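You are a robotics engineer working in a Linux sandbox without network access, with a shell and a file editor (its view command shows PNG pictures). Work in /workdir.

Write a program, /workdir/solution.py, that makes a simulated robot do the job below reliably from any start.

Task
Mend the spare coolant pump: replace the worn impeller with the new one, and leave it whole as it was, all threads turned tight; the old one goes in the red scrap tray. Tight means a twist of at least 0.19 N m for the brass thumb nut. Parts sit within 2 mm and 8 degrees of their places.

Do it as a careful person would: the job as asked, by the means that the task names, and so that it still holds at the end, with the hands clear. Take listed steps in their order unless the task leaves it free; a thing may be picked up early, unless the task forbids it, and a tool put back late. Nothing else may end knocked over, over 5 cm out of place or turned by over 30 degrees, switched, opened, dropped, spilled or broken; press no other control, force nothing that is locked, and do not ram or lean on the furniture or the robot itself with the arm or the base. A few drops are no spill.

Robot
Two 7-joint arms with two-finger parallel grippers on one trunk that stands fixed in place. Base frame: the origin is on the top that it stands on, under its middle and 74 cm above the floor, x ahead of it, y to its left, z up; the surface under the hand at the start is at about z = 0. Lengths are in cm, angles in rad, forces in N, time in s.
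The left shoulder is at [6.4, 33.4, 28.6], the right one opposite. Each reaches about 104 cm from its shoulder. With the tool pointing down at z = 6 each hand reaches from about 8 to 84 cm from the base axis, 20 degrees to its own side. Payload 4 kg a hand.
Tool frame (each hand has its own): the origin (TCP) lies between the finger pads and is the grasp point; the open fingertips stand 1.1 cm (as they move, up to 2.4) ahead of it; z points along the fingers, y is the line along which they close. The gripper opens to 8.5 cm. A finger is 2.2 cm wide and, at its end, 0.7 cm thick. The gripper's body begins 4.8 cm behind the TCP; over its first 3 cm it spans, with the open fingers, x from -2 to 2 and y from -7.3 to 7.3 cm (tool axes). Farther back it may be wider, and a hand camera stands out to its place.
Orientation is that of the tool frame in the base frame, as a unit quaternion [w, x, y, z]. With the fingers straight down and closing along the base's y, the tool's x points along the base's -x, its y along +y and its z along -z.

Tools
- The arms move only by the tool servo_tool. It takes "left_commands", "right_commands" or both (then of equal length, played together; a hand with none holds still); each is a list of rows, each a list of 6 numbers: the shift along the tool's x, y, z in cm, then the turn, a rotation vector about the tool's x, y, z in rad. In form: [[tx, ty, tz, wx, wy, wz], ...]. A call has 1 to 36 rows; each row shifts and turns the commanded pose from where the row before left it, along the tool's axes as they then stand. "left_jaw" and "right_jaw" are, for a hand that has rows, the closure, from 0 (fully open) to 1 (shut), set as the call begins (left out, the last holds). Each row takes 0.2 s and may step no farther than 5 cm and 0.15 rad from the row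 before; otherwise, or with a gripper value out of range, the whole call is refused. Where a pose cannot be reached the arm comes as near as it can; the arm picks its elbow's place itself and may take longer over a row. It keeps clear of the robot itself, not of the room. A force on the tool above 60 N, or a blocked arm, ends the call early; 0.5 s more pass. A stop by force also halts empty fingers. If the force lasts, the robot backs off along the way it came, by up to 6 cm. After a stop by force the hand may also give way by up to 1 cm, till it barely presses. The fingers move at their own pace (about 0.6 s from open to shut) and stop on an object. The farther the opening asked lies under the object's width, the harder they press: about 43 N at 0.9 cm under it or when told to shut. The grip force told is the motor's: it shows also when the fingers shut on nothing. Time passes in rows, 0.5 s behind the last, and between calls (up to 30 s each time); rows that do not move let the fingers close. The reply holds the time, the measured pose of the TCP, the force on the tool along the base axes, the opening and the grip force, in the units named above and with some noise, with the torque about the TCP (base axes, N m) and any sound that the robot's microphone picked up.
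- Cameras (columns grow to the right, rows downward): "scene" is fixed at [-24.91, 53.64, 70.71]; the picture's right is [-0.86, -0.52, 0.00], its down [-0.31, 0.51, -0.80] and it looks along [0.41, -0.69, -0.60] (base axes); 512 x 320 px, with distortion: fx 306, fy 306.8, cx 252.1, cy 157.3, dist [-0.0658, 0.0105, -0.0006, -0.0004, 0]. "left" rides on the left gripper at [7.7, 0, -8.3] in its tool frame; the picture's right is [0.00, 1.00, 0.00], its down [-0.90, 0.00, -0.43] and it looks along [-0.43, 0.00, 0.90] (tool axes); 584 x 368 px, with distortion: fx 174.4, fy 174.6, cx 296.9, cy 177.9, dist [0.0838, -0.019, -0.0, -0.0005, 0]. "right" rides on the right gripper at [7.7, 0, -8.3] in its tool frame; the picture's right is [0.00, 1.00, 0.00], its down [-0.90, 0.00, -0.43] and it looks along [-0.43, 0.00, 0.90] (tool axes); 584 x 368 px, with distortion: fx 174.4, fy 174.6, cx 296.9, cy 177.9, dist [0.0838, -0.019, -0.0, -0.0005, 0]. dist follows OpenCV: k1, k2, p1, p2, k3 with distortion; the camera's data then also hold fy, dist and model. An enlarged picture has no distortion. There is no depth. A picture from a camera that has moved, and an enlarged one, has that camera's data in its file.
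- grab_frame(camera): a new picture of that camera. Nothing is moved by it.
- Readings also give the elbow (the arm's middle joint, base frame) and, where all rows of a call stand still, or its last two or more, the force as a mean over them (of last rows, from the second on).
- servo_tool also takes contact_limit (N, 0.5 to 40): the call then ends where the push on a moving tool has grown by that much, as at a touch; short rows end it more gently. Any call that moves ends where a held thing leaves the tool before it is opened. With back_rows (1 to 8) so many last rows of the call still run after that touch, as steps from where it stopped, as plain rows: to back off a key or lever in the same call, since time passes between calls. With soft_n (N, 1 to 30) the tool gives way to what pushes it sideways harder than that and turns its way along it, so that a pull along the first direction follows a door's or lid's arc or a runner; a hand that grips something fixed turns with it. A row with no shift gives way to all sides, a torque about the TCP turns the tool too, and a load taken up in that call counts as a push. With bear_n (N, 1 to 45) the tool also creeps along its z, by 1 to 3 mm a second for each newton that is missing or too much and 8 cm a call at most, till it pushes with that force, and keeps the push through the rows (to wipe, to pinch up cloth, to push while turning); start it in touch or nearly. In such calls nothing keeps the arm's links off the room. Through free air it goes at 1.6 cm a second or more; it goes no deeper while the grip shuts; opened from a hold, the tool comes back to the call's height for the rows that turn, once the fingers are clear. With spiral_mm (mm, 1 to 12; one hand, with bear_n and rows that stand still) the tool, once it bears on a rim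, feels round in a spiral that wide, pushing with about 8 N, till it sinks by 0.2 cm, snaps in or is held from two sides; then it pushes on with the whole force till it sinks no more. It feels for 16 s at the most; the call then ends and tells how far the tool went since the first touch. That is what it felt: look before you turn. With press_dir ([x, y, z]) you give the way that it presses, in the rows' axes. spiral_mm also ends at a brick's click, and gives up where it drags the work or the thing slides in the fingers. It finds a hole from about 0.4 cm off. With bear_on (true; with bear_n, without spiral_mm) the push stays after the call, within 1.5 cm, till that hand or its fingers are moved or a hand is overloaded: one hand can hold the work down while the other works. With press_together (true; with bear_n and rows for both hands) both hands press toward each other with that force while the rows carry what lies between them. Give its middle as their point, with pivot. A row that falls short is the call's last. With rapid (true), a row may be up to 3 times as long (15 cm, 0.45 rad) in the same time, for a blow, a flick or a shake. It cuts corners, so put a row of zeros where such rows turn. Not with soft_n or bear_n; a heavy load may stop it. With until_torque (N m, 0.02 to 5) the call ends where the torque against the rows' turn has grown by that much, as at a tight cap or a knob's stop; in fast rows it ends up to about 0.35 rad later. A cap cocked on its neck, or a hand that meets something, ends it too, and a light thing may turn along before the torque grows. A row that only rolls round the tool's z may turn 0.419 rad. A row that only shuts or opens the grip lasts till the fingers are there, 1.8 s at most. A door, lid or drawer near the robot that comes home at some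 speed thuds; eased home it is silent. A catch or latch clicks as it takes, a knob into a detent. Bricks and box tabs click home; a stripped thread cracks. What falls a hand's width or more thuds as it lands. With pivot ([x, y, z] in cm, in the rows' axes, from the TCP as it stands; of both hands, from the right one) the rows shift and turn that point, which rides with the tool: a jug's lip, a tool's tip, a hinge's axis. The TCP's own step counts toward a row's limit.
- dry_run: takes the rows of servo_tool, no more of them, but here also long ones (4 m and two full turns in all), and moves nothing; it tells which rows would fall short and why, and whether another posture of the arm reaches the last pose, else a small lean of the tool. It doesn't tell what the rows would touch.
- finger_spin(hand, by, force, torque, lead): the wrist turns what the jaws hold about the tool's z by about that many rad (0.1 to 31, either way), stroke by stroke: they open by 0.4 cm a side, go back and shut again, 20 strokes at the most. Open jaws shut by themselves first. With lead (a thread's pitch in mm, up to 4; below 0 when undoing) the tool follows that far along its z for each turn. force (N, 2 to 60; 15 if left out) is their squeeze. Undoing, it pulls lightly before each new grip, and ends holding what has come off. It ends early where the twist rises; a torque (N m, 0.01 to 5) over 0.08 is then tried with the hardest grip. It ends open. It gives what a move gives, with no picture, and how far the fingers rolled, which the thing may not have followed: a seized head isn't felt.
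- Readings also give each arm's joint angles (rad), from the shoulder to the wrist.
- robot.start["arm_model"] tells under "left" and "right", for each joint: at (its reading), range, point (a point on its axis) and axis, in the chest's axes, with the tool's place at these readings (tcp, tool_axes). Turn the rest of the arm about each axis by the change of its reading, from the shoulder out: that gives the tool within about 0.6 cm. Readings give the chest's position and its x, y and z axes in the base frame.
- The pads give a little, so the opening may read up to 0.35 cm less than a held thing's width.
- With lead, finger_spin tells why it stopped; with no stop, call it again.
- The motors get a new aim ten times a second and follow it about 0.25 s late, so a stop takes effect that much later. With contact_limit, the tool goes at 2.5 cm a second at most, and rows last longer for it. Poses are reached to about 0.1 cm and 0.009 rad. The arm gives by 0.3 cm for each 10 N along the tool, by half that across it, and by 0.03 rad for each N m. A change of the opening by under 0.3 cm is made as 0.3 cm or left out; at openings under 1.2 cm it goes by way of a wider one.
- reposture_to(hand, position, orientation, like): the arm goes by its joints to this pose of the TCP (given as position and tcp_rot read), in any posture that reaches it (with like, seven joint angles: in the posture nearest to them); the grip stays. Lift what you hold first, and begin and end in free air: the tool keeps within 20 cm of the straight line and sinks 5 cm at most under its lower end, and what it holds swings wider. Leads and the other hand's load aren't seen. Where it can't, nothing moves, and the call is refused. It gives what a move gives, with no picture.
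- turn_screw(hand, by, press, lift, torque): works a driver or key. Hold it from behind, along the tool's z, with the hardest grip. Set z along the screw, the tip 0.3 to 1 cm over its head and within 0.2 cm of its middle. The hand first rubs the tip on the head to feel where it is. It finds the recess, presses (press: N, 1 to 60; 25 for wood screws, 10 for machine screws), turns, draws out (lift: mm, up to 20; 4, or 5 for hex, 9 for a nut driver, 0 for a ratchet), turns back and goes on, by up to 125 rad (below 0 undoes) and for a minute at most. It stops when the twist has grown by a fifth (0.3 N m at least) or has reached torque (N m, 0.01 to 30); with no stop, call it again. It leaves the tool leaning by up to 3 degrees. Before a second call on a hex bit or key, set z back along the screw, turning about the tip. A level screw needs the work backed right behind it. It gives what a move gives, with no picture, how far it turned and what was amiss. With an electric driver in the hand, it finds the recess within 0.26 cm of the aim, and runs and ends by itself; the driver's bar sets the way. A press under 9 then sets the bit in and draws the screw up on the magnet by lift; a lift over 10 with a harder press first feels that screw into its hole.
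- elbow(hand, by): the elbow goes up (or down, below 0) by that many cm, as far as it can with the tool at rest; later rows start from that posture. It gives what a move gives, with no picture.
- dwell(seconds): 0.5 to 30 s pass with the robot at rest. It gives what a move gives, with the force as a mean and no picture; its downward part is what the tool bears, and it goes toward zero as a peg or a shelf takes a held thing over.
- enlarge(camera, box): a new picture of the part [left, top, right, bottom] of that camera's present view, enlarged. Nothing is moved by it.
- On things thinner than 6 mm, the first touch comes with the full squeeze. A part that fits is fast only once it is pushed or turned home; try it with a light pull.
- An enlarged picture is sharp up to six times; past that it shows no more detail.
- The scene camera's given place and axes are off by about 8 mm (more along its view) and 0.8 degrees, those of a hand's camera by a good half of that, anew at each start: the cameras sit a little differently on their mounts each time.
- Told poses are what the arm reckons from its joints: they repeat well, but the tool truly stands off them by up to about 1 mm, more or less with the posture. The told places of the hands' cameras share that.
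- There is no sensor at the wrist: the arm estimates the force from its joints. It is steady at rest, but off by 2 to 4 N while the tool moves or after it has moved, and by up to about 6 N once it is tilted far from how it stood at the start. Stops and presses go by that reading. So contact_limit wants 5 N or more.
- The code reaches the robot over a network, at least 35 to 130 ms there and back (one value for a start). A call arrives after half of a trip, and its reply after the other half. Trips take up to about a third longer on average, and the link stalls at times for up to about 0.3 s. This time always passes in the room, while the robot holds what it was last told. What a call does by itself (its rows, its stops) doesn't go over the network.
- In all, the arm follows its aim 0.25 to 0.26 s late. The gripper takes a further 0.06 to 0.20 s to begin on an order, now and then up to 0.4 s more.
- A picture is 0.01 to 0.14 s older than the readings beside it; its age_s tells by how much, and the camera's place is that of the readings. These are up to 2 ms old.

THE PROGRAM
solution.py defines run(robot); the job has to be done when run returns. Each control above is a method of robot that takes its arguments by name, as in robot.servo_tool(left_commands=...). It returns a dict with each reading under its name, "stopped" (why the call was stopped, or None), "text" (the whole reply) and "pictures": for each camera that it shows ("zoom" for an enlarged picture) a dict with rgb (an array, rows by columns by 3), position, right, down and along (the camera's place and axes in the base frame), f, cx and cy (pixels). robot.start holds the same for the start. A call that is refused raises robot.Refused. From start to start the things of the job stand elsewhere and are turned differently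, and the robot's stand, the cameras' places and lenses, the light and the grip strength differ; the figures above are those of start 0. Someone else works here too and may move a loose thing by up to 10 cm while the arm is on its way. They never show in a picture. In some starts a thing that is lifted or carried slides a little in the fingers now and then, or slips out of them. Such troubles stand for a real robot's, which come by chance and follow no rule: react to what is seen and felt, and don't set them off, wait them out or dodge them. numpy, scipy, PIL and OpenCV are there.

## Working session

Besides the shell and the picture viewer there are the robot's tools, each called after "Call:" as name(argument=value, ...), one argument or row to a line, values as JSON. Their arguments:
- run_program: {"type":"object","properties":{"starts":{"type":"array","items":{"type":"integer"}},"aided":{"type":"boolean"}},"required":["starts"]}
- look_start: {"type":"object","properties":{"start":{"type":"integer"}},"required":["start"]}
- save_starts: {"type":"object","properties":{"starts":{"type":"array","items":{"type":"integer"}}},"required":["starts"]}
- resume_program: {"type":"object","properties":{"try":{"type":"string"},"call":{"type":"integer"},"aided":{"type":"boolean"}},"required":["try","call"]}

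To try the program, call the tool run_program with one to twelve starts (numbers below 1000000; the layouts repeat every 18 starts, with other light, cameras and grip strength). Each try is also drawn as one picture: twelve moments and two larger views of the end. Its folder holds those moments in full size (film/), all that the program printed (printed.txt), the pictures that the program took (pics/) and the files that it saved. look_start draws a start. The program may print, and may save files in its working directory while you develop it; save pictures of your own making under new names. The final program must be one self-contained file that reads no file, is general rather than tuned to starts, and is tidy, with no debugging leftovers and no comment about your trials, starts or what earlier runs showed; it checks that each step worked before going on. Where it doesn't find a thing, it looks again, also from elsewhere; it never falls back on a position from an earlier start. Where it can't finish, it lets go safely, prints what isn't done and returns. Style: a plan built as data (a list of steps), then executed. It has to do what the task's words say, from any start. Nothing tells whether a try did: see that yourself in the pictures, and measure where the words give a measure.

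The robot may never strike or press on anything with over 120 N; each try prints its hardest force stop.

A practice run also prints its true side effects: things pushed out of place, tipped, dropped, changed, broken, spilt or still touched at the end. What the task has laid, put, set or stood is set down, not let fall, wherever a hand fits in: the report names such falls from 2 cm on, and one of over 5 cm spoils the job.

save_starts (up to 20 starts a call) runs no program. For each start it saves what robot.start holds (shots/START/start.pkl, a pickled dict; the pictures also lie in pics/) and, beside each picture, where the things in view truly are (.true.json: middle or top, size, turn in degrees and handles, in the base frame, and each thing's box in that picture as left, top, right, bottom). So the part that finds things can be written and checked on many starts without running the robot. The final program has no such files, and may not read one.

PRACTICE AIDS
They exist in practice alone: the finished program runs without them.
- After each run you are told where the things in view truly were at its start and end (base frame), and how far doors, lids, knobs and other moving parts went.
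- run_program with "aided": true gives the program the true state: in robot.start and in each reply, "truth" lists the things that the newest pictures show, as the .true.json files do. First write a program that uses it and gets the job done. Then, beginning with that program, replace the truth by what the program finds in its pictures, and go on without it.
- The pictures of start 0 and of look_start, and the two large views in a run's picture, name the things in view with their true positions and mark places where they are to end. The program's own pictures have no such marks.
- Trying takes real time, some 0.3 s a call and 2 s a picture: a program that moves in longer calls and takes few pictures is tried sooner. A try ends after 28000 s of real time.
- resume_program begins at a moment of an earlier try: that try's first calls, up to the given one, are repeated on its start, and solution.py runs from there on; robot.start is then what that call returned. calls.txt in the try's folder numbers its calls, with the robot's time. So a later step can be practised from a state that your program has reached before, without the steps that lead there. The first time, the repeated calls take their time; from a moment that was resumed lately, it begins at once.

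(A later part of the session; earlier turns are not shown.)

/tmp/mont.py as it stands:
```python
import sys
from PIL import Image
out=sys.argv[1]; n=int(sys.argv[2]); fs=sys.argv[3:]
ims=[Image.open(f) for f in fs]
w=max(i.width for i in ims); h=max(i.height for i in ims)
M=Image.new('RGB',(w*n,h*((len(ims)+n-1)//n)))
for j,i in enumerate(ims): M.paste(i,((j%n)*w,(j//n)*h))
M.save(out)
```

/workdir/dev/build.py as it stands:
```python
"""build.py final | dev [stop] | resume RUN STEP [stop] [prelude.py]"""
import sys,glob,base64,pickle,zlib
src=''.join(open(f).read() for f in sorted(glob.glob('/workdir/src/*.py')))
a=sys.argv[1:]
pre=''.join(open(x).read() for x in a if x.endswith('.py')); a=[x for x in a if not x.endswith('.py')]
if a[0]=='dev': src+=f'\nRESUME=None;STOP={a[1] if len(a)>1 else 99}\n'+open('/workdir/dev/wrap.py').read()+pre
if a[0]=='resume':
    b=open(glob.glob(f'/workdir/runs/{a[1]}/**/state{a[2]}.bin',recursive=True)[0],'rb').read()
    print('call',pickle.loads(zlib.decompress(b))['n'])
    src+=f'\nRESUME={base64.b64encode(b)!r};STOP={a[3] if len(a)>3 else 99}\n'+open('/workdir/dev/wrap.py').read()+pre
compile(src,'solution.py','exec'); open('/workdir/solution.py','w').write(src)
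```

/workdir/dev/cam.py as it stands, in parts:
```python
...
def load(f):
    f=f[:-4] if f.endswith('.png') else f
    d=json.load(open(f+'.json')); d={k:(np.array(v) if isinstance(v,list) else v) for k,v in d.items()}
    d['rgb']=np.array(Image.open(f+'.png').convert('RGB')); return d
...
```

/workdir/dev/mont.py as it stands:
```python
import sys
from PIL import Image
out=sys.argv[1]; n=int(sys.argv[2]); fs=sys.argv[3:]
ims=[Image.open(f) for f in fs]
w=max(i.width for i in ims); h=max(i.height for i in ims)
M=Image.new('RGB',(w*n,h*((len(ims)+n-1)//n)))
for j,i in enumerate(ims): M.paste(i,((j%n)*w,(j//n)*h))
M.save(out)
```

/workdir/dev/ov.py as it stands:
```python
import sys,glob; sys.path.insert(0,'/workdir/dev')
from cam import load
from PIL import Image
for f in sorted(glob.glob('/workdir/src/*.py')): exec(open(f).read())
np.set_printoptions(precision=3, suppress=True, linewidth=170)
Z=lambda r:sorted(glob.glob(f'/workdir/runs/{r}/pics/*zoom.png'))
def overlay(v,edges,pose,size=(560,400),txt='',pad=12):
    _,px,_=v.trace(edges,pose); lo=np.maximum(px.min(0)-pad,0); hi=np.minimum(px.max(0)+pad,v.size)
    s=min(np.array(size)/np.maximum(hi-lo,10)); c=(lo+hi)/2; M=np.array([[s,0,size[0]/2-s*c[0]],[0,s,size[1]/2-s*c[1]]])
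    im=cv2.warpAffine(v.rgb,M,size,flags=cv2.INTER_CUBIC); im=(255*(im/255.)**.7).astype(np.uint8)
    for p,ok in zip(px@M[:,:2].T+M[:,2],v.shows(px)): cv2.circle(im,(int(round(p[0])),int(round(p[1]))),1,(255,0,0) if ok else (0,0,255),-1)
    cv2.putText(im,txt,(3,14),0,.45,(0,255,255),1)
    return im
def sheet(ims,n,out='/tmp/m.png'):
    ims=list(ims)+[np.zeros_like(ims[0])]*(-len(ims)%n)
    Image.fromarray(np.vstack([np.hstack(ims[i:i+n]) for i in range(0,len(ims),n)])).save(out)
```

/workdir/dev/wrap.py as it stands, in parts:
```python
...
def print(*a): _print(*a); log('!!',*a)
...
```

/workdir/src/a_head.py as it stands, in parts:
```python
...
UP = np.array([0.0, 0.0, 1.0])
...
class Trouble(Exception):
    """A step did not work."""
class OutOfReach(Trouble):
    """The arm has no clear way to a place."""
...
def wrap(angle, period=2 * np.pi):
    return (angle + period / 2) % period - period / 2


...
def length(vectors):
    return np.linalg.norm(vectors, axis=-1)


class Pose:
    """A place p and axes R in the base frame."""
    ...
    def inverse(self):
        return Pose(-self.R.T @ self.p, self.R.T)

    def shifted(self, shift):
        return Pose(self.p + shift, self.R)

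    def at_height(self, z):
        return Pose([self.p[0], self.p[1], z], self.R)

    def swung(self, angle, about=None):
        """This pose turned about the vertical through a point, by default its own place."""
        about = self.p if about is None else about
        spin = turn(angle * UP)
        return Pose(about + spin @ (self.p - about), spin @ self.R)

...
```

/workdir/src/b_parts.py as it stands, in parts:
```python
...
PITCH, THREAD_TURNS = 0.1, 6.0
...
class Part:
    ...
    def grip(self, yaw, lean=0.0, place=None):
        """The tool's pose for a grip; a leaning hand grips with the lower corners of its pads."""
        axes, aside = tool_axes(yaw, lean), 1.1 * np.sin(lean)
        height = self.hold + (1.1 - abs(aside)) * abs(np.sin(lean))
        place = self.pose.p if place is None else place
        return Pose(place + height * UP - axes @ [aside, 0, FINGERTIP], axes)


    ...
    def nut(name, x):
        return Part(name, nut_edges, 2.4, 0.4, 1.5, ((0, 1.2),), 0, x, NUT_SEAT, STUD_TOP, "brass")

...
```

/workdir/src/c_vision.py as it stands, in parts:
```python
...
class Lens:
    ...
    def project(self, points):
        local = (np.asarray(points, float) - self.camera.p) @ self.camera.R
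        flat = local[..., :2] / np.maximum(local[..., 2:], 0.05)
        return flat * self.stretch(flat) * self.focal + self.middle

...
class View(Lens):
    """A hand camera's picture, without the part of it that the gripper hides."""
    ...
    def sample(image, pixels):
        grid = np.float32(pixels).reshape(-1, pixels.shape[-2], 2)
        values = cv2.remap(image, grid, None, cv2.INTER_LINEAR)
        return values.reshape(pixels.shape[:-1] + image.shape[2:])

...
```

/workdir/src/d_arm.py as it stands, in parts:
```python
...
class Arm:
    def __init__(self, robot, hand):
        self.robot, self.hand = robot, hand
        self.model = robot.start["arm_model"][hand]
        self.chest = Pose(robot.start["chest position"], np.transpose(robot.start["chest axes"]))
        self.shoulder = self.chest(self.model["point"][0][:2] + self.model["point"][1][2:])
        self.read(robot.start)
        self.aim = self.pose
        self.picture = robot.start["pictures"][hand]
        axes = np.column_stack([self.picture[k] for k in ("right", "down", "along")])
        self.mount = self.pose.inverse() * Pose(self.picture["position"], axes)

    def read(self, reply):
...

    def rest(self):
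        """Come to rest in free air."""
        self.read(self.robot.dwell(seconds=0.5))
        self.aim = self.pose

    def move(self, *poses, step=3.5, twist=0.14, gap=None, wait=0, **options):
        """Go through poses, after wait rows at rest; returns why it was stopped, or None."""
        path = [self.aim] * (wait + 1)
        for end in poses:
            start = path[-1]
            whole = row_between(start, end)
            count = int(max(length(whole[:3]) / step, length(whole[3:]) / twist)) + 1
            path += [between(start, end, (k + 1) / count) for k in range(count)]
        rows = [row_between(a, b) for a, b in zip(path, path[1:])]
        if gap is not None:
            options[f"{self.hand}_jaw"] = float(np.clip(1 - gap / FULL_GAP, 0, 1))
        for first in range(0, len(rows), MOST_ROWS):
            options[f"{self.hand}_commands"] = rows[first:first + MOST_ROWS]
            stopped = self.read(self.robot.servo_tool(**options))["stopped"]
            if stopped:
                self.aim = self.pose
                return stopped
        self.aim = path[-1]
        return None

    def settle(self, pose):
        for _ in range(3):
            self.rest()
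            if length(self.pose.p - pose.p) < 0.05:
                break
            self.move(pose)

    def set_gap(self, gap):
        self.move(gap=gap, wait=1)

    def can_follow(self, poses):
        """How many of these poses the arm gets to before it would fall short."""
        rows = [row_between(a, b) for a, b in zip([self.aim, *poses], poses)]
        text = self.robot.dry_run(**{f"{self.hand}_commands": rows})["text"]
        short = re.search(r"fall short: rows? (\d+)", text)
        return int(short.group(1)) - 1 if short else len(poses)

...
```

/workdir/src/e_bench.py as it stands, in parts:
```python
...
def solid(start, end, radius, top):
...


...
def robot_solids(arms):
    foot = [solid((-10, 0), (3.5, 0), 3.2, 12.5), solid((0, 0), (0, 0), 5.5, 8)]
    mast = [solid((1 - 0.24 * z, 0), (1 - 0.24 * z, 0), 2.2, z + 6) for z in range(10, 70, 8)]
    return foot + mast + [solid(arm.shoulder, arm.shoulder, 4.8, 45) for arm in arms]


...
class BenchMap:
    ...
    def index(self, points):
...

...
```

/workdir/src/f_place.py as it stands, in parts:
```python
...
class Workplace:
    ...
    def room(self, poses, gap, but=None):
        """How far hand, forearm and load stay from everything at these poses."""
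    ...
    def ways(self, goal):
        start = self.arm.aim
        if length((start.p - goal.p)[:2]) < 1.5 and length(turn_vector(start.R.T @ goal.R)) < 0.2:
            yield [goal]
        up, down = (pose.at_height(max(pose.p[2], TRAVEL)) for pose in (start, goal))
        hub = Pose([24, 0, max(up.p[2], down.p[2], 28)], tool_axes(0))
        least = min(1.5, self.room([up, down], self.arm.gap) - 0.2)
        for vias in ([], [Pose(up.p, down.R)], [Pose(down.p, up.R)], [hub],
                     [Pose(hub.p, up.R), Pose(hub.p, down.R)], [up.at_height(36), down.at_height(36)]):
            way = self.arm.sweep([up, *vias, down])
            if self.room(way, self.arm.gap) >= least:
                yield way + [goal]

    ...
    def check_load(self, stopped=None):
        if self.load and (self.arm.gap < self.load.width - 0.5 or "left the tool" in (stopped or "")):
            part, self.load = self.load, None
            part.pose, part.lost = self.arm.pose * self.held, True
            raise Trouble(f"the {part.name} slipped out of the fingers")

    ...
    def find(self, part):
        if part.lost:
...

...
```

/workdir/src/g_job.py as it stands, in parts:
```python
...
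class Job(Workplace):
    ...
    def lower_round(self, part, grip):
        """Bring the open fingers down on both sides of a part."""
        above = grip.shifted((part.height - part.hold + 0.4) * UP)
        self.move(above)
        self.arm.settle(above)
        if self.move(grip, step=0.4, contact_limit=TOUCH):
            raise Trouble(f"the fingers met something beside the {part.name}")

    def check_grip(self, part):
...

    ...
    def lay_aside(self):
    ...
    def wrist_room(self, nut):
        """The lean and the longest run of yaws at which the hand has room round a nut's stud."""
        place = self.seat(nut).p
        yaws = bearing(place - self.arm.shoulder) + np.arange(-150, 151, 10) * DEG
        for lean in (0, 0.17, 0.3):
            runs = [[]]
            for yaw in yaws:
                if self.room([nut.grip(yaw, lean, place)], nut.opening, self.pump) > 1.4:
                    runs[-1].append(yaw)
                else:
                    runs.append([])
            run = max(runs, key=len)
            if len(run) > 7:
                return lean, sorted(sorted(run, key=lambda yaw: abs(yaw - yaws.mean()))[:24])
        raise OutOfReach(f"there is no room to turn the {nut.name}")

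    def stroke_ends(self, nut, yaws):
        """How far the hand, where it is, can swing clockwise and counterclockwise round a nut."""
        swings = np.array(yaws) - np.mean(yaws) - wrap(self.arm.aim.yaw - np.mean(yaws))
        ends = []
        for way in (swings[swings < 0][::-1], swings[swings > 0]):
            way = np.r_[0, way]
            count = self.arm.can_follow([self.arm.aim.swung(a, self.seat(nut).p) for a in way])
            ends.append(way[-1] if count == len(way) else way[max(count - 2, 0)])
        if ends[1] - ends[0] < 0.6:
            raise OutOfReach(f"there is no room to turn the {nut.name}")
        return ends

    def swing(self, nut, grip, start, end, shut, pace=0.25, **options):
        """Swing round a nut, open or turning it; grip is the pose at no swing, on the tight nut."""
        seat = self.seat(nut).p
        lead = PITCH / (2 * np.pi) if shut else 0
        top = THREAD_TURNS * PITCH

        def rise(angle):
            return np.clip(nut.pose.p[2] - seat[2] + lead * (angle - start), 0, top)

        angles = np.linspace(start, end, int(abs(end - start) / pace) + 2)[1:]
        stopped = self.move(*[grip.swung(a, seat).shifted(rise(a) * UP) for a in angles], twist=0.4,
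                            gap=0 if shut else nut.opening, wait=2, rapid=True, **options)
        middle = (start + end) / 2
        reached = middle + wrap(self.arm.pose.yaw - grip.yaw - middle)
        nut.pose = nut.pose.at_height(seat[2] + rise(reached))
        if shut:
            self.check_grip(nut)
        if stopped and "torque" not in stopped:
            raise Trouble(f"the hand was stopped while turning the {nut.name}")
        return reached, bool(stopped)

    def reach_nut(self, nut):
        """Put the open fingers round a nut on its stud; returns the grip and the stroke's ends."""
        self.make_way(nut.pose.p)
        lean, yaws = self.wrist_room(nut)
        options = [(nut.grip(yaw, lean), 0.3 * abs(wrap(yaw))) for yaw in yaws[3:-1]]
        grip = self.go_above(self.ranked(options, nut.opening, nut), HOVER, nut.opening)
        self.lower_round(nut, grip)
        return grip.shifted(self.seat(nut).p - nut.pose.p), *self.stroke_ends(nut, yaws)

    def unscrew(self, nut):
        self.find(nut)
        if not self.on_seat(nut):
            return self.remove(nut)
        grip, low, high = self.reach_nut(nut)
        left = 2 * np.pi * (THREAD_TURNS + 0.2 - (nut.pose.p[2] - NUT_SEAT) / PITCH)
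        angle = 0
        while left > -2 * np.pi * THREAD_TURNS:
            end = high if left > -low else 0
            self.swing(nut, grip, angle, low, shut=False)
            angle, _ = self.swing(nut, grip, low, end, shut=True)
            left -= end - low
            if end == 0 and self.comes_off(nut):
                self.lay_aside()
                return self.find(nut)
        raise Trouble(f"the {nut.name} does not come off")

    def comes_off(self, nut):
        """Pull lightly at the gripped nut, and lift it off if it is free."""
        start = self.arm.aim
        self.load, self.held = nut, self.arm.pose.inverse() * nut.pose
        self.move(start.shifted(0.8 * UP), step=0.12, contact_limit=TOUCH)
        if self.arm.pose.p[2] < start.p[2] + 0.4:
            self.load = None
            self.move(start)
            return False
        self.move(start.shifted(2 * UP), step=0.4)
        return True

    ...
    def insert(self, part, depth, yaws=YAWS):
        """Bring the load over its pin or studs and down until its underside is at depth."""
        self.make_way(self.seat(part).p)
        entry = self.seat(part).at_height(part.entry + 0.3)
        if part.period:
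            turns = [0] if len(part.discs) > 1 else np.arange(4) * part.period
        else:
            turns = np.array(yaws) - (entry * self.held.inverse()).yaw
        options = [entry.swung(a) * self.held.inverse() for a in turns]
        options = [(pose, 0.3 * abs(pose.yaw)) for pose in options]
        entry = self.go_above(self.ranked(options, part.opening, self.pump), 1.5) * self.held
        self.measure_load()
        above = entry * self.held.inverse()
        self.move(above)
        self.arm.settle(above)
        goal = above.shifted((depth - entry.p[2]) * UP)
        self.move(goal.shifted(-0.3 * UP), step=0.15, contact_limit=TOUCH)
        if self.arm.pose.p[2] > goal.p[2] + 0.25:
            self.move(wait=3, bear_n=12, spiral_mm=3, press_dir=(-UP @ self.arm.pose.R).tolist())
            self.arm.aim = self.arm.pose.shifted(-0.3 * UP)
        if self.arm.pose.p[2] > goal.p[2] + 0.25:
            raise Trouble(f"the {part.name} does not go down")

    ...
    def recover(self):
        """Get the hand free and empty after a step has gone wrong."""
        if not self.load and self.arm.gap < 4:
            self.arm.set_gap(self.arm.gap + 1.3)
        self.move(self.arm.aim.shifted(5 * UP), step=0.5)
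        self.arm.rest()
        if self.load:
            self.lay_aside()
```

Call:
run_program(
  starts=[0,12,7],
  aided=true,
)

```text
start 0: the program ran to its end; ended at 224 s after 106 calls; force stops 0; side effects: none; picture: runs/024_start0/film.png
truly, at the start (base frame, cm): new impeller middle [15.1, -25.6, 1.3], turned 58.0 degrees; pump cover middle [11.2, -10.0, 12.7], turned -90.0 degrees; brass thumb nut middle [11.2, -4.2, 12.5], turned -90.0 degrees; brass thumb nut middle [11.2, -15.8, 12.5], turned -90.0 degrees; red scrap tray top [9.3, 17.2, 0.4], turned -83.0 degrees; leaflet middle [41.6, -38.2, 13.3], turned -105.0 degrees
truly, at the end (base frame, cm): new impeller middle [15.1, -25.6, 1.3], turned 58.0 degrees; pump cover middle [11.2, -10.0, 12.7], turned -90.0 degrees; brass thumb nut middle [22.6, 0.1, 0.8], turned -130.0 degrees; brass thumb nut middle [11.2, -15.8, 12.5], turned -90.0 degrees; red scrap tray top [9.3, 17.2, 0.4], turned -83.0 degrees; red scrap tray middle [9.3, 17.2, 1.5], turned -83.0 degrees; leaflet middle [41.6, -38.2, 13.3], turned -105.0 degrees
done

start 12: the program ran to its end; ended at 549 s after 320 calls; force stops 0; side effects: none; picture: runs/024_start12/film.png
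truly, at the start (base frame, cm): new impeller middle [23.4, 55.1, 1.3], turned 110.0 degrees; pump cover middle [13.8, 20.0, 12.7], turned 90.0 degrees; brass thumb nut middle [13.8, 14.2, 12.5], turned 90.0 degrees; red scrap tray top [18.7, -5.3, 0.4], turned 61.0 degrees; red scrap tray middle [18.7, -5.3, 1.5], turned 61.0 degrees
truly, at the end (base frame, cm): new impeller middle [23.4, 55.1, 1.3], turned 110.0 degrees; pump cover middle [13.8, 20.0, 12.7], turned 90.0 degrees; brass thumb nut middle [25.5, 9.1, 0.8], turned 122.0 degrees; red scrap tray top [18.7, -5.3, 0.4], turned 61.0 degrees; red scrap tray middle [18.7, -5.3, 1.5], turned 61.0 degrees
unscrew the near nut: the near nut does not come off
done

start 7: the program ran to its end; ended at 64 s after 53 calls; force stops 0; side effects: none; picture: runs/024_start7/film.png
truly, at the start (base frame, cm): new impeller middle [16.5, -4.8, 1.3], turned -36.0 degrees; pump cover middle [8.8, 10.0, 12.7], turned 90.0 degrees; brass thumb nut middle [8.8, 4.2, 12.5], turned 90.0 degrees; brass thumb nut middle [8.8, 15.8, 12.5], turned 90.0 degrees; red scrap tray top [1.0, -16.2, 0.4], turned 59.0 degrees
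truly, at the end (base frame, cm): new impeller middle [16.5, -4.8, 1.3], turned -36.0 degrees; pump cover middle [8.8, 10.0, 12.7], turned 90.0 degrees; white shaft cap middle [8.8, 10.0, 12.6], turned 90.0 degrees; brass thumb nut middle [8.8, 4.2, 12.5], turned 90.0 degrees; brass thumb nut middle [8.8, 15.8, 12.5], turned 90.0 degrees; worn impeller middle [8.8, 10.0, 10.6], turned 90.0 degrees; red scrap tray top [1.0, -16.2, 0.4], turned 59.0 degrees
unscrew the near nut: there is no room to turn the near nut
unscrew the near nut: there is no room to turn the near nut
unscrew the near nut: there is no room to turn the near nut
unscrew the near nut: there is no room to turn the near nut
unscrew the near nut: there is no room to turn the near nut
GAVE UP at 1
```

```bash
cd /workdir; ls runs/024_start0; cut -c1-170 runs/024_start0/log.txt | grep -v 'pic[0-9]'
```

```text
calls.txt
film
film.png
log.txt
pics
pics.pkl
printed.txt
solution.py
state0.bin
state1.bin
state2.bin
== step 0 find the pump, the tray and the new impeller at call 0 t 0 cpu 1
  #2 t6.1 servo l 27 [23.97 -3.98 41.97] y-0.2 t0.1 F [-1.  -0.4 -0.4] g 8.51 0 e69 
    locate closed_pump_edges [11.32 -9.48 -0.23] y90.2 t0.1 sup 0.98 d [-0.08  0.1  -0.23]
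    locate closed_pump_edges [11.32 -9.48 -0.23] y90.2 t0.1 sup 0.98 d [-0.08 -0.2  -0.23]
    locate closed_pump_edges [11.32 -9.48 -0.23] y90.2 t0.1 sup 0.98 d [-0.38  0.1  -0.23]
  #6 t13.6 repos r 0 [ 47.62 -51.2   71.15] y-157.6 t47.3 F [ 0.2 -0.1 -2.4] g 8.51 0 e70 
  #8 t14.5 servo l 1 [23.98 -4.01 42.04] y0.3 t0.1 F [-1.  -0.2 -0.6] g 8.51 0 e69 
    locate tray_edges [10.12 17.15  0.01] y97.5 t0.0 sup 0.97 d [ 0.31 -0.85  0.01]
  #11 t16.2 servo l 1 [23.98 -4.01 42.04] y0.3 t0.2 F [-1.   0.  -0.6] g 8.51 0 e69 
    locate impeller_edges [ 15.3  -24.93  -0.02] y-122.6 t0.1 sup 0.87 d [-0.34 -0.37 -0.02]
    inspect new impeller [ 15.3  -24.93   0.  ] y-122.6 t0.0 true [([15.1, -25.6, 1.3], 58.0, 0)]
  #17 t20.9 servo l 8 [11.24 -9.46 30.02] y-0.2 t0.2 F [-0.5  0.5 -0.2] g 8.51 0 e69 
    locate closed_pump_edges [11.35 -9.57 -0.24] y-90.0 t0.2 sup 0.93 d [ 0.03 -0.09 -0.24]
  #21 t24.3 servo l 6 [ 11.35 -15.37  20.01] y0.3 t0.3 F [-1.6  1.2 -1.1] g 8.51 0 e65 
    locate closed_pump_edges [11.32 -9.6  -0.21] y-89.7 t0.2 sup 0.98 d [ 0.   -0.12 -0.21]
  #25 t27.8 servo l 6 [11.38 -9.51 19.  ] y29.9 t0.1 F [-0.4  3.   0.8] g 8.51 0 e67 
    locate closed_pump_edges [11.14 -9.55 -0.28] y-90.0 t0.4 sup 0.91 d [-0.18 -0.06 -0.28]
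  #29 t31.4 servo l 7 [11.27 -3.73 18.99] y-0.2 t0.2 F [-0.9  1.9  2.6] g 8.51 0 e69 
    locate closed_pump_edges [11.37 -9.55 -0.28] y-90.0 t0.5 sup 0.95 d [ 0.04 -0.07 -0.28]
  #33 t36.1 servo l 13 [11.27 -3.6  20.02] y-75.0 t0.0 F [-1.7  2.8  0. ] g 8.51 0 e69 
    locate closed_pump_edges [11.6  -9.94 -0.27] y-90.2 t0.1 sup 0.92 d [ 0.28 -0.46 -0.27]
  #37 t40.8 servo l 13 [11.33 -7.55 20.02] y-150.0 t0.3 F [-0.6  1.1 -0.5] g 8.51 0 e68 
    locate closed_pump_edges [ 11.31 -10.4   -0.24] y-89.9 t0.3 sup 0.90 d [-0.02 -0.91 -0.24]
  #41 t43.6 servo l 3 [11.3  -7.41 29.97] y-150.0 t0.2 F [-1.5  2.2 -1.2] g 8.51 0 e69 
    locate closed_pump_edges [ 11.32 -10.32  -0.3 ] y-90.0 t0.1 sup 0.90 d [ 0.   -0.84 -0.3 ]
    calib [11.21 -9.97  0.  ] y-90.0 t0.0 [ 7.66  0.22 -8.59] true [([11.2, -10.0, 12.7], -90.0, 0)] strangers 44
== step 1 unscrew the near nut at call 43 t 44.7 cpu 8
  #45 t51.1 servo l 22 [11.24 -4.19 18.44] y-2.3 t0.3 F [ 0.5 -0.8 -0.4] g 3.71 0 e69 
  #46 t51.9 servo l 1 [11.19 -4.19 15.96] y-2.3 t0.3 F [-2.5  0.1  1.1] g 3.71 0 e68 
  #48 t53.8 servo l 1 [11.26 -4.27 15.99] y-1.9 t0.2 F [-1.4  0.8  0. ] g 3.71 0 e68 
  #50 t55.7 servo l 1 [11.22 -4.12 15.94] y-1.8 t0.4 F [-1.5  0.4  0.4] g 3.71 0 e68 
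  #52 t58.1 servo l 4 [11.16 -4.12 14.49] y-1.9 t0.2 F [-2.4  0.2  0.2] g 3.71 0 e68 
  #55 t62.3 servo l 16 [11.2  -4.15 14.47] y157.7 t0.4 F [-1.1 -0.8  1.2] g 3.71 0 e64 
  #56 t67.1 servo l 19 [11.2  -4.16 14.53] y27.8 t0.0 F [-1.4  2.   1.1] g 2.5 43 e68 
  #57 t71.8 servo l 19 [11.19 -4.15 14.48] y157.7 t0.4 F [-1.3  0.5 -0.7] g 3.78 0 e66 
  #58 t76.8 servo l 19 [11.21 -4.2  14.53] y27.8 t0.4 F [ 0.1  0.3 -2.1] g 2.5 42 e67 
  #59 t81.5 servo l 19 [11.21 -4.21 14.51] y157.6 t0.4 F [0.  1.2 1.8] g 3.68 0 e66 
  #60 t86.4 servo l 19 [11.19 -4.2  14.56] y28.0 t0.1 F [ 0.2 -1.3  3.3] g 2.43 42 e67 
  #61 t91.3 servo l 19 [11.2  -4.12 14.49] y157.7 t0.4 F [-1.2 -1.5 -1.7] g 3.71 0 e66 
  #62 t96.0 servo l 19 [11.2  -4.17 14.55] y27.9 t0.1 F [-2.1  2.   3.5] g 2.43 43 e67 
  #63 t100.9 servo l 19 [11.17 -4.18 14.45] y157.7 t0.4 F [ 0.6 -0.3 -2.4] g 3.71 0 e66 
  #64 t105.6 servo l 19 [11.17 -4.18 14.53] y28.0 t0.3 F [-2.4  0.8  1.3] g 2.5 42 e67 
  #65 t110.3 servo l 19 [11.2  -4.15 14.52] y157.5 t0.3 F [-1.9 -0.2  2.2] g 3.78 0 e66 
  #66 t115.0 servo l 19 [11.15 -4.19 14.57] y28.0 t0.2 F [-0.3  1.1  2.5] g 2.43 43 e67 
  #67 t119.7 servo l 19 [11.22 -4.19 14.51] y157.5 t0.3 F [0.4 0.7 0.3] g 3.71 0 e66 
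  #68 t124.7 servo l 19 [11.16 -4.18 14.54] y28.1 t0.3 F [0.6 0.7 0.7] g 2.43 43 e67 
  #69 t129.4 servo l 19 [11.18 -4.13 14.52] y157.7 t0.3 F [-0.3  0.8  0.2] g 3.71 0 e66 
  #70 t134.3 servo l 19 [11.2  -4.19 14.59] y28.2 t0.2 F [-1.   1.8  3. ] g 2.5 43 e67 
  #71 t139.0 servo l 19 [11.21 -4.18 14.51] y157.6 t0.4 F [-0.9  2.5  0.2] g 3.78 0 e66 
  #72 t143.8 servo l 19 [11.17 -4.2  14.56] y28.2 t0.3 F [ 0.2 -0.5  3.4] g 2.43 43 e67 
  #73 t148.4 servo l 19 [11.21 -4.18 14.47] y158.1 t0.4 F [-1.5  1.3  0.8] g 3.68 0 e66 
  #74 t152.8 servo l 16 [11.19 -4.15 14.51] y-1.6 t0.3 F [-1.6  0.2  0.7] g 2.43 43 e66 
  #75 t154.8 servo l 7 [11.19 -4.12 15.26] y-1.8 t0.3 F [-0.9  0.5 -1.3] g 2.43 43 e66 
  #76 t155.6 servo l 1 [11.18 -4.19 14.47] y-1.8 t0.3 F [-1.1  1.2  2.9] g 2.43 43 e66 
  #77 t159.6 servo l 16 [11.23 -4.2  14.48] y157.9 t0.3 F [-1.1 -1.4  0. ] g 3.71 0 e65 
  #78 t164.0 servo l 16 [11.19 -4.19 14.43] y-2.5 t0.3 F [-0.1  0.2  1.3] g 2.43 43 e67 
  #79 t165.9 servo l 7 [11.19 -4.15 15.19] y-1.9 t0.4 F [-1.4  1.   0.9] g 2.43 43 e67 
  #80 t166.8 servo l 1 [11.18 -4.18 14.43] y-1.9 t0.3 F [-1.5  1.   1.6] g 2.43 42 e67 
  #81 t171.1 servo l 16 [11.22 -4.18 14.41] y158.2 t0.4 F [-0.8 -0.9  1.1] g 3.68 0 e64 
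  #82 t175.2 servo l 16 [11.16 -4.18 14.4 ] y-2.3 t0.4 F [-2.1  0.3  0.5] g 2.4 43 e67 
  #83 t177.2 servo l 7 [11.18 -4.15 15.16] y-1.8 t0.3 F [-1.4  0.6  0.4] g 2.4 44 e67 
  #84 t178.0 servo l 1 [11.17 -4.17 14.44] y-1.8 t0.3 F [-3.4 -0.2 -1.3] g 2.4 42 e67 
  #85 t182.2 servo l 16 [11.26 -4.1  14.45] y157.7 t0.2 F [-2.  -1.   1.2] g 3.68 0 e64 
  #86 t186.6 servo l 16 [11.18 -4.2  14.37] y-2.2 t0.4 F [-1.   0.5  0.7] g 2.4 43 e67 
  #87 t187.9 servo l 7 [11.19 -4.2  14.37] y-1.9 t0.5 F [-1.4  1.3  1.1] g 2.4 43 e67 ['stopped in row 4 (left hand): the force on the tool changed by as much as was aske
  #88 t188.8 servo l 1 [11.2  -4.14 15.06] y-2.1 t0.1 F [-0.2 -0.8  1. ] g 2.4 43 e67 
  #89 t193.0 servo l 16 [11.23 -4.13 15.02] y157.9 t0.3 F [-1.6 -1.   1.8] g 3.68 0 e64 
  #90 t197.3 servo l 16 [11.22 -4.18 15.05] y-1.8 t0.3 F [-0.3  0.   0.9] g 2.4 43 e67 
  #91 t198.8 servo l 7 [11.2  -4.15 15.08] y-1.7 t0.3 F [-0.2 -1.  -0.2] g 2.4 42 e67 ['stopped in row 4 (left hand): the force on the tool changed by as much as was aske
  #92 t199.5 servo l 1 [11.21 -4.19 15.06] y-2.2 t0.3 F [-1.1 -0.5  3.4] g 2.4 43 e67 
  #93 t203.7 servo l 16 [11.24 -4.18 14.99] y157.7 t0.4 F [-2.2 -0.6 -0.7] g 3.71 0 e64 
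  #94 t208.0 servo l 16 [11.17 -4.16 15.04] y-1.9 t0.4 F [-4.6  0.1 -0.2] g 2.5 43 e67 
  #95 t210.0 servo l 7 [11.19 -4.16 15.78] y-2.1 t0.4 F [-3.3 -1.   0.4] g 2.5 43 e67 
  #96 t211.2 servo l 3 [11.31 -4.2  17.02] y-2.2 t0.4 F [-1.4 -0.8 -1.3] g 2.5 43 e68 
  #98 t214.1 servo l 8 [22.5   0.06 14.71] y-1.7 t0.7 F [-3.4  0.5  0.1] g 2.5 43 e67 
  #100 t215.4 servo l 3 [22.52  0.07  6.71] y-1.7 t0.7 F [-1.3 -0.8  2.3] g 2.5 43 e64 
  #101 t217.0 servo l 1 [22.47  0.06  4.2 ] y-1.7 t0.7 F [-0.7  0.9  1.1] g 2.5 43 e63 
  #102 t219.9 servo l 12 [22.52  0.1   2.72] y-1.7 t0.7 F [-1.5  0.4  0.6] g 2.5 42 e62 ['stopped in row 11 (left hand): the force on the tool changed by as much as was a
  #103 t221.3 servo l 1 [22.52  0.09  2.72] y-1.7 t0.7 F [-1.6 -0.2 -0.2] g 3.68 0 e62 
  #104 t222.5 servo l 3 [22.48  0.04  6.69] y-1.7 t0.7 F [ 0.  -0.3  1.2] g 3.68 0 e64 
    locate nut_edges [22.58  0.1  -0.01] y-89.7 t0.0 sup 0.88 d [-0.   -0.   -0.01]
    inspect near nut [22.58  0.1   0.  ] y-89.7 t0.0 true [([22.6, 0.1, 0.8], -130.0, 0), ([11.2, -15.8, 12.5], -90.0, 0)]
!! done
```

```bash
cd /workdir && cut -c1-200 runs/024_start12/log.txt | grep -v 'pic[0-9]' | sed -n '/calib/,$p' | head -50
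```

```text
    calib [13.88 20.    0.  ] y89.9 t0.0 [ 7.67  0.71 -8.69] true [([13.8, 20.0, 12.7], 90.0, 0)] strangers 88
== step 1 unscrew the near nut at call 55 t 44.6 cpu 8
  #57 t51.0 servo r 23 [13.82 14.17 18.36] y0.7 t0.4 F [ 1.1 -2.8  0.6] g 3.77 0 e65 
  #58 t51.7 servo r 1 [13.84 14.22 15.88] y0.8 t0.2 F [ 1.9 -2.6  1. ] g 3.77 0 e64 
  #60 t54.2 servo r 4 [13.87 14.19 14.48] y0.3 t0.2 F [ 1.  -0.6  1.2] g 3.77 0 e64 
  #63 t55.9 servo r 5 [13.88 14.11 14.45] y-39.9 t0.1 F [-0.1 -1.9  0.5] g 3.77 0 e63 
  #64 t60.6 servo r 19 [13.82 14.16 14.52] y-169.6 t0.3 F [0.5 0.4 2.4] g 2.47 46 e63 
  #65 t65.6 servo r 19 [13.75 14.15 14.41] y-39.9 t0.3 F [ 1.1 -1.9 -0.4] g 3.69 0 e63 
  #66 t70.4 servo r 19 [13.86 14.19 14.45] y-169.6 t0.2 F [ 1.8 -0.3  1. ] g 2.39 46 e63 
  #67 t75.1 servo r 19 [13.86 14.14 14.41] y-40.0 t0.1 F [ 2.2 -2.6  0.7] g 3.72 0 e63 
  #68 t79.9 servo r 19 [13.88 14.19 14.47] y-169.4 t0.1 F [ 2.1 -1.8  0. ] g 2.47 46 e63 
  #69 t84.6 servo r 19 [13.85 14.12 14.41] y-39.7 t0.1 F [ 1.8 -1.2  0.3] g 3.77 0 e63 
  #70 t89.2 servo r 19 [13.8  14.16 14.46] y-169.3 t0.2 F [ 1.9 -1.6 -0.3] g 2.47 46 e63 
  #71 t93.7 servo r 19 [13.85 14.14 14.46] y-39.8 t0.2 F [ 3.5 -3.   0.4] g 3.72 0 e63 
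  #72 t98.5 servo r 19 [13.87 14.21 14.5 ] y-169.4 t0.2 F [ 1.6 -3.5  2.1] g 2.39 46 e63 
  #73 t103.1 servo r 19 [13.85 14.15 14.39] y-39.8 t0.0 F [ 2.8 -2.4  0. ] g 3.69 0 e63 
  #74 t107.8 servo r 19 [13.89 14.2  14.49] y-169.2 t0.1 F [ 0.7 -2.6  2.6] g 2.47 45 e63 
  #75 t112.4 servo r 19 [13.8  14.18 14.43] y-39.6 t0.1 F [ 1.2 -3.1  0.4] g 3.72 0 e63 
  #76 t117.2 servo r 19 [13.87 14.21 14.51] y-169.4 t0.1 F [ 2.3 -3.   3.1] g 2.47 46 e63 
  #77 t121.7 servo r 19 [13.83 14.15 14.42] y-39.7 t0.2 F [ 1.4 -1.6 -0.5] g 3.72 0 e63 
  #78 t126.3 servo r 19 [13.87 14.21 14.48] y-169.2 t0.1 F [ 1.3 -3.2  2.2] g 2.39 46 e63 
  #79 t130.9 servo r 19 [13.87 14.17 14.39] y-39.5 t0.2 F [ 1.3 -1.3  1.1] g 3.69 0 e63 
  #80 t135.7 servo r 19 [13.83 14.2  14.48] y-169.3 t0.0 F [ 2.2 -1.7 -0.8] g 2.47 45 e63 
  #81 t140.4 servo r 19 [13.84 14.15 14.39] y-39.5 t0.0 F [ 2.5 -1.6  1.3] g 3.72 0 e63 
  #82 t145.0 servo r 19 [13.88 14.2  14.42] y-169.4 t0.1 F [ 1.1 -1.  -0.7] g 2.47 45 e63 
  #83 t149.6 servo r 19 [13.82 14.16 14.39] y-39.6 t0.2 F [ 2.7 -1.5  2. ] g 3.72 0 e63 
  #84 t151.5 servo r 5 [13.84 14.19 14.38] y0.6 t0.4 F [ 2.5 -1.8  0.9] g 2.39 46 e64 
  #85 t153.5 servo r 7 [13.85 14.18 15.17] y0.5 t0.4 F [ 0.9 -2.  -1.2] g 2.39 46 e64 
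  #86 t154.2 servo r 1 [13.87 14.19 14.38] y0.5 t0.4 F [ 1.8  0.2 -1.3] g 2.39 46 e64 
  #87 t156.0 servo r 5 [13.84 14.14 14.36] y-39.7 t0.4 F [ 0.5 -1.8  0. ] g 3.69 0 e63 
  #88 t158.7 servo r 5 [13.82 14.2  14.36] y0.3 t0.3 F [ 1.  -0.1 -0.3] g 2.39 46 e64 
  #89 t161.4 servo r 7 [13.86 14.19 15.14] y0.6 t0.3 F [ 2.1 -2.2  0. ] g 2.39 46 e64 
  #90 t162.2 servo r 1 [13.84 14.17 14.36] y0.6 t0.3 F [-0.6  0.9  0.7] g 2.39 46 e64 
  #91 t164.0 servo r 5 [13.84 14.14 14.38] y-39.6 t0.1 F [ 1.2 -2.1 -0.7] g 3.69 0 e63 
  #92 t166.0 servo r 5 [13.83 14.16 14.32] y0.3 t0.2 F [-1.   0.2 -0.3] g 2.39 46 e64 
  #93 t168.0 servo r 7 [13.81 14.15 15.06] y0.5 t0.1 F [ 2.4 -1.5 -1.2] g 2.39 46 e64 
  #94 t168.8 servo r 1 [13.84 14.19 14.33] y0.5 t0.2 F [ 0.8  0.5 -0.4] g 2.39 46 e64 
  #95 t170.7 servo r 5 [13.82 14.14 14.34] y-39.6 t0.1 F [ 1.1 -1.4 -0.1] g 3.69 0 e63 
  #96 t172.7 servo r 5 [13.87 14.2  14.31] y0.3 t0.2 F [ 2.  -1.5  0.2] g 2.39 46 e64 
  #97 t174.6 servo r 7 [13.89 14.16 15.07] y0.3 t0.2 F [ 0.5 -2.7 -2.8] g 2.39 45 e64 
  #98 t175.4 servo r 1 [13.85 14.18 14.3 ] y0.3 t0.2 F [0.6 0.1 0.2] g 2.39 45 e64 
  #99 t177.2 servo r 5 [13.83 14.15 14.31] y-39.6 t0.3 F [ 1.  -3.4 -0.6] g 3.69 0 e63 
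  #100 t179.2 servo r 5 [13.83 14.18 14.28] y0.3 t0.5 F [ 2.  -2.1 -0.7] g 2.39 46 e64 
  #101 t181.1 servo r 7 [13.86 14.14 15.05] y0.5 t0.5 F [ 1.1 -3.1 -1.4] g 2.39 46 e64 
  #102 t182.0 servo r 1 [13.82 14.22 14.3 ] y0.6 t0.3 F [ 0.9 -0.3  1.1] g 2.39 46 e64 
  #103 t183.8 servo r 5 [13.87 14.14 14.28] y-39.6 t0.2 F [ 1.  -2.4 -0.3] g 3.69 0 e63 
  #104 t185.6 servo r 5 [13.88 14.18 14.23] y0.2 t0.2 F [1.1 0.9 0.2] g 2.39 46 e64 
  #105 t187.6 servo r 7 [13.86 14.15 14.98] y0.3 t0.2 F [ 1.  -2.6 -1.6] g 2.39 46 e64 
  #106 t188.3 servo r 1 [13.89 14.2  14.27] y0.3 t0.2 F [ 2.4 -1.   0.7] g 2.39 46 e64 
  #107 t190.1 servo r 5 [13.85 14.17 14.25] y-39.5 t0.3 F [ 1.4 -1.5  0.1] g 3.69 0 e63 
```

```bash
cd /workdir && ls runs/024_start7/pics | grep png | tr '\n' ' '; python3 dev/mont.py /tmp/m.png 3 $(ls runs/024_start7/pics/*zoom.png | tail -6)
```

```text
000_left.png 000_right.png 000_scene.png 004_right.png 006_zoom.png 011_right.png 014_right.png 016_zoom.png 017_right.png 022_zoom.png 026_zoom.png 031_zoom.png 035_zoom.png 040_zoom.png 045_zoom.png 049_zoom.png 
```

View /tmp/m.png

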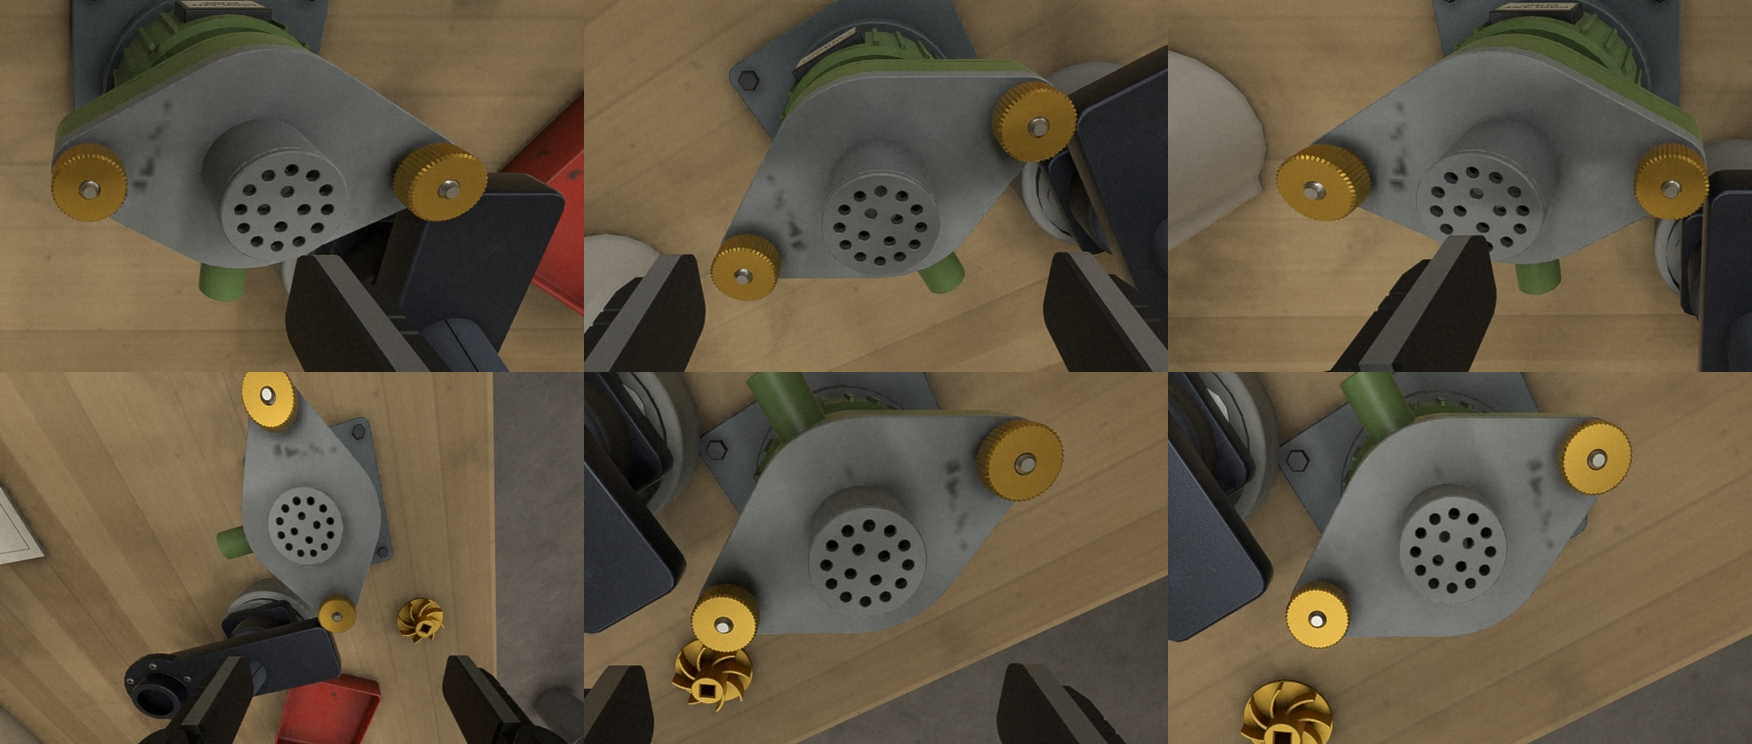

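```bash
cd /workdir && cat >> dev/ov.py <<'E'
import pickle
def views(run):
    """lazy list: V(i) -> View of the i-th picture that the program took; .truth attached"""
    P=pickle.load(open(f'/workdir/runs/{run}/pics.pkl','rb')); fs=[f for f in sorted(glob.glob(f'/workdir/runs/{run}/pics/*.png'),key=lambda f:int(f.split('/')[-1].split('_')[0]))][-len(P):]
    def V(i):
        n,k,p,R,mp,mR,g,t=P[i]; v=View(load(fs[i]),Pose(p,R),Pose(mp,mR),g); v.truth=t; v.file=fs[i]; return v
    V.files=fs; V.n=len(P); return V
E
cat > /tmp/t.py <<'E'
exec(open('/workdir/dev/ov.py').read())
V=views('024_start7'); ix={f.split('/')[-1][:3]:i for i,f in enumerate(V.files)}
def tri(obs):
    vs=[(V(ix[k]),np.array(p)) for k,p in obs]
    r=least_squares(lambda x:np.concatenate([v.project(x)-p for v,p in vs]),[5,0,10]); print(r.x,r.fun.round())
tri([('026',(562,198)),('040',(341,300)),('049',(54,268))]); tri([('045',(94,188)),('049',(100,188)),('035',(516+42,185))])
E
python3 /tmp/t.py
```

```text
[ 8.165 -0.776 12.071] [-17.   7.   3.   0. -10.  24.]
[6.392 1.763 7.237] [ -2.  -5.  -8.   8. -11.  -4.]
```

```bash
cd /workdir && cat > /tmp/t.py <<'E'
exec(open('/workdir/dev/ov.py').read())
V=views('024_start7'); ix={f.split('/')[-1][:3]:i for i,f in enumerate(V.files)}
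ims=[]
X,Y=np.meshgrid(np.arange(-2,10,1/25),np.arange(6,-6,-1/25))
vs=[V(ix[k]) for k in ('026','040','049','022')]
for z in (8,10):
    for v in vs:
        im=v.sample(v.rgb,v.project(np.stack([X,Y,0*X+z],-1))); im=(255*(im/255.)**.55).astype(np.uint8)
        im[::50]=(0,255,255); im[:,::50]=(0,255,255); ims.append(im)
sheet(ims,4)
E
python3 /tmp/t.py
```

```text
(no output)
```

View /tmp/m.png

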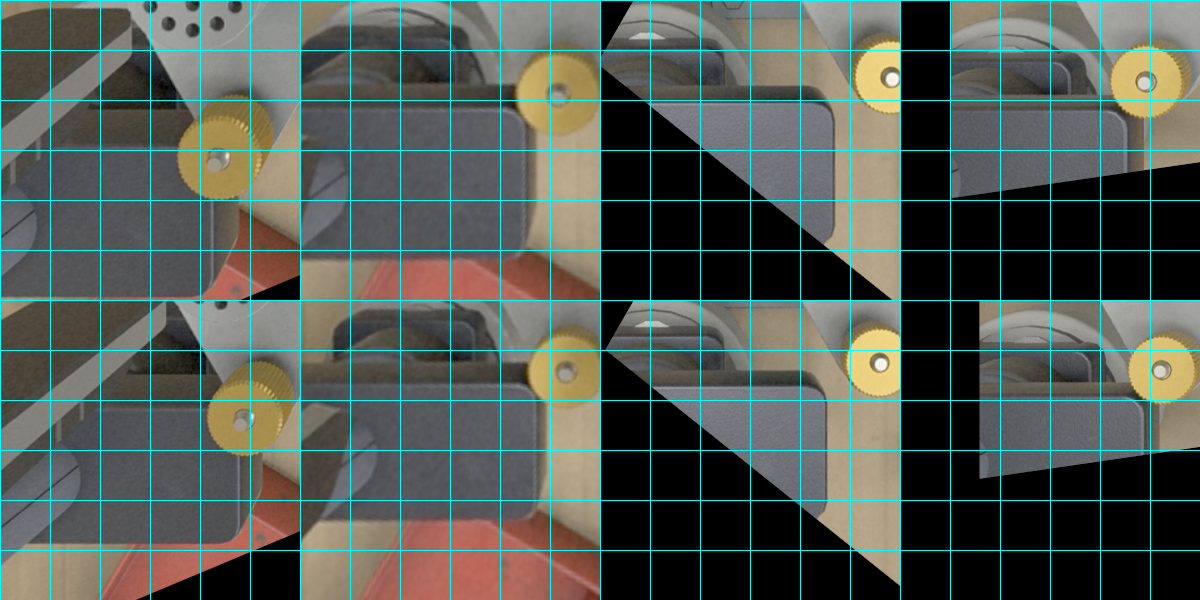

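```bash
cd /workdir && cat > dev/ed.py <<'E'
def sub(f,*pairs):
    p=f'/workdir/src/{f}'; s=open(p).read()
    for a,b in zip(pairs[::2],pairs[1::2]):
        assert a in s,(f,a); s=s.replace(a,b)
    open(p,'w').write(s)
def cut(f,a,b,new):
    """replace from marker a up to (not including) marker b"""
    p=f'/workdir/src/{f}'; s=open(p).read(); i=s.index(a); j=s.index(b,i) if b else len(s)
    open(p,'w').write(s[:i]+new+s[j:])
E
python3 - <<'E'
exec(open('/workdir/dev/ed.py').read())
sub('e_bench.py','solid((-10, 0), (3.5, 0), 3.2, 12.5)','solid((-10, 0), (5, 0), 3.2, 10.6)')
cut('d_arm.py','    def rest(self)','    def move','''    def rest(self):
        self.read(self.robot.dwell(seconds=0.5))

''')
cut('d_arm.py','    def settle','    def set_gap','''    def settle(self, pose):
        self.move(pose)
        for _ in range(2):
            if length(self.pose.p - pose.p) > 0.1:
                self.move(pose)

''')
sub('d_arm.py','''                self.aim = self.pose
''','','''        self.aim = self.pose
''','','''        self.aim = path[-1]
''','','self.aim','self.pose')
sub('g_job.py','''            self.arm.aim = self.arm.pose.shifted(-0.3 * UP)
''','','self.arm.aim','self.arm.pose','''        self.move(above)
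        self.arm.settle(above)''','''        self.arm.settle(above)''','''        self.arm.rest()
''','')
sub('f_place.py','self.arm.aim','self.arm.pose')
cut('g_job.py','    def stroke_ends','    def reach_nut','''    def stroke_ends(self, nut, yaws):
        """How far the hand, where it is, can swing clockwise and counterclockwise round a nut."""
        swings = np.array(yaws) - np.mean(yaws) - wrap(self.arm.pose.yaw - np.mean(yaws))
        ends = []
        for way in (np.r_[0, swings[swings < 0][::-1]], np.r_[0, swings[swings > 0]]):
            count = min(self.arm.can_follow([self.arm.pose.swung(a, self.seat(nut).p).shifted(z * UP)
                                             for a in way]) for z in (0, 7))
            ends.append(way[-1] if count == len(way) else way[max(count - 2, 0)])
        if ends[1] - ends[0] < 0.6:
            raise OutOfReach(f"there is no room to turn the {nut.name}")
        return ends

    def swing(self, nut, grip, start, end, shut, pace=0.25, pull=0.0, **options):
        """Swing round a nut, open or turning it; grip is the pose at no swing, on the tight nut.

        Returns the angle that was reached and whether the twist stopped the hand.
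        """
        seat = self.seat(nut).p

        def rise(angle):
            lead = shut * PITCH * (angle - start) / (2 * np.pi)
            return np.clip(nut.pose.p[2] - seat[2] + lead, 0, THREAD_TURNS * PITCH)

        poses = []
        for share in np.linspace(0, 1, int(abs(end - start) / pace) + 2)[1:]:
            angle = start + share * (end - start)
            poses.append(grip.swung(angle, seat).shifted((rise(angle) + share * pull) * UP))
        stopped = self.move(*poses, twist=0.4, gap=0 if shut else nut.opening, wait=2, rapid=True,
                            **options)
        middle = (start + end) / 2
        reached = middle + wrap(self.arm.pose.yaw - grip.yaw - middle)
        nut.pose = nut.pose.at_height(seat[2] + rise(reached))
        if shut:
            self.check_grip(nut)
        if stopped and "torque" not in stopped:
            raise Trouble(f"the hand was stopped while turning the {nut.name}")
        return reached, bool(stopped)

''')
cut('g_job.py','        angle = 0\n        while left','    def comes_off','''        angle = 0
        while left > -2 * np.pi * THREAD_TURNS:
            left -= high - low
            self.swing(nut, grip, angle, low, shut=False)
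            angle, _ = self.swing(nut, grip, low, high, shut=True, pull=0.3 * (left < 0))
            if left < 0 and self.comes_off(nut, grip):
                self.lay_aside()
                return self.find(nut)
        raise Trouble(f"the {nut.name} does not come off")

''')
sub('g_job.py','def comes_off(self, nut):','def comes_off(self, nut, grip):','nut, self.arm.pose.inverse() * nut.pose','nut, grip.inverse() * self.seat(nut)',
'self.room([nut.grip(yaw, lean, place)], nut.opening, self.pump) > 1.4','self.room([nut.grip(yaw, lean, place)], nut.opening, self.pump) > 1.2')
E
grep -n "aim" src/*.py; python3 dev/build.py dev
```

```text
(no output)
```

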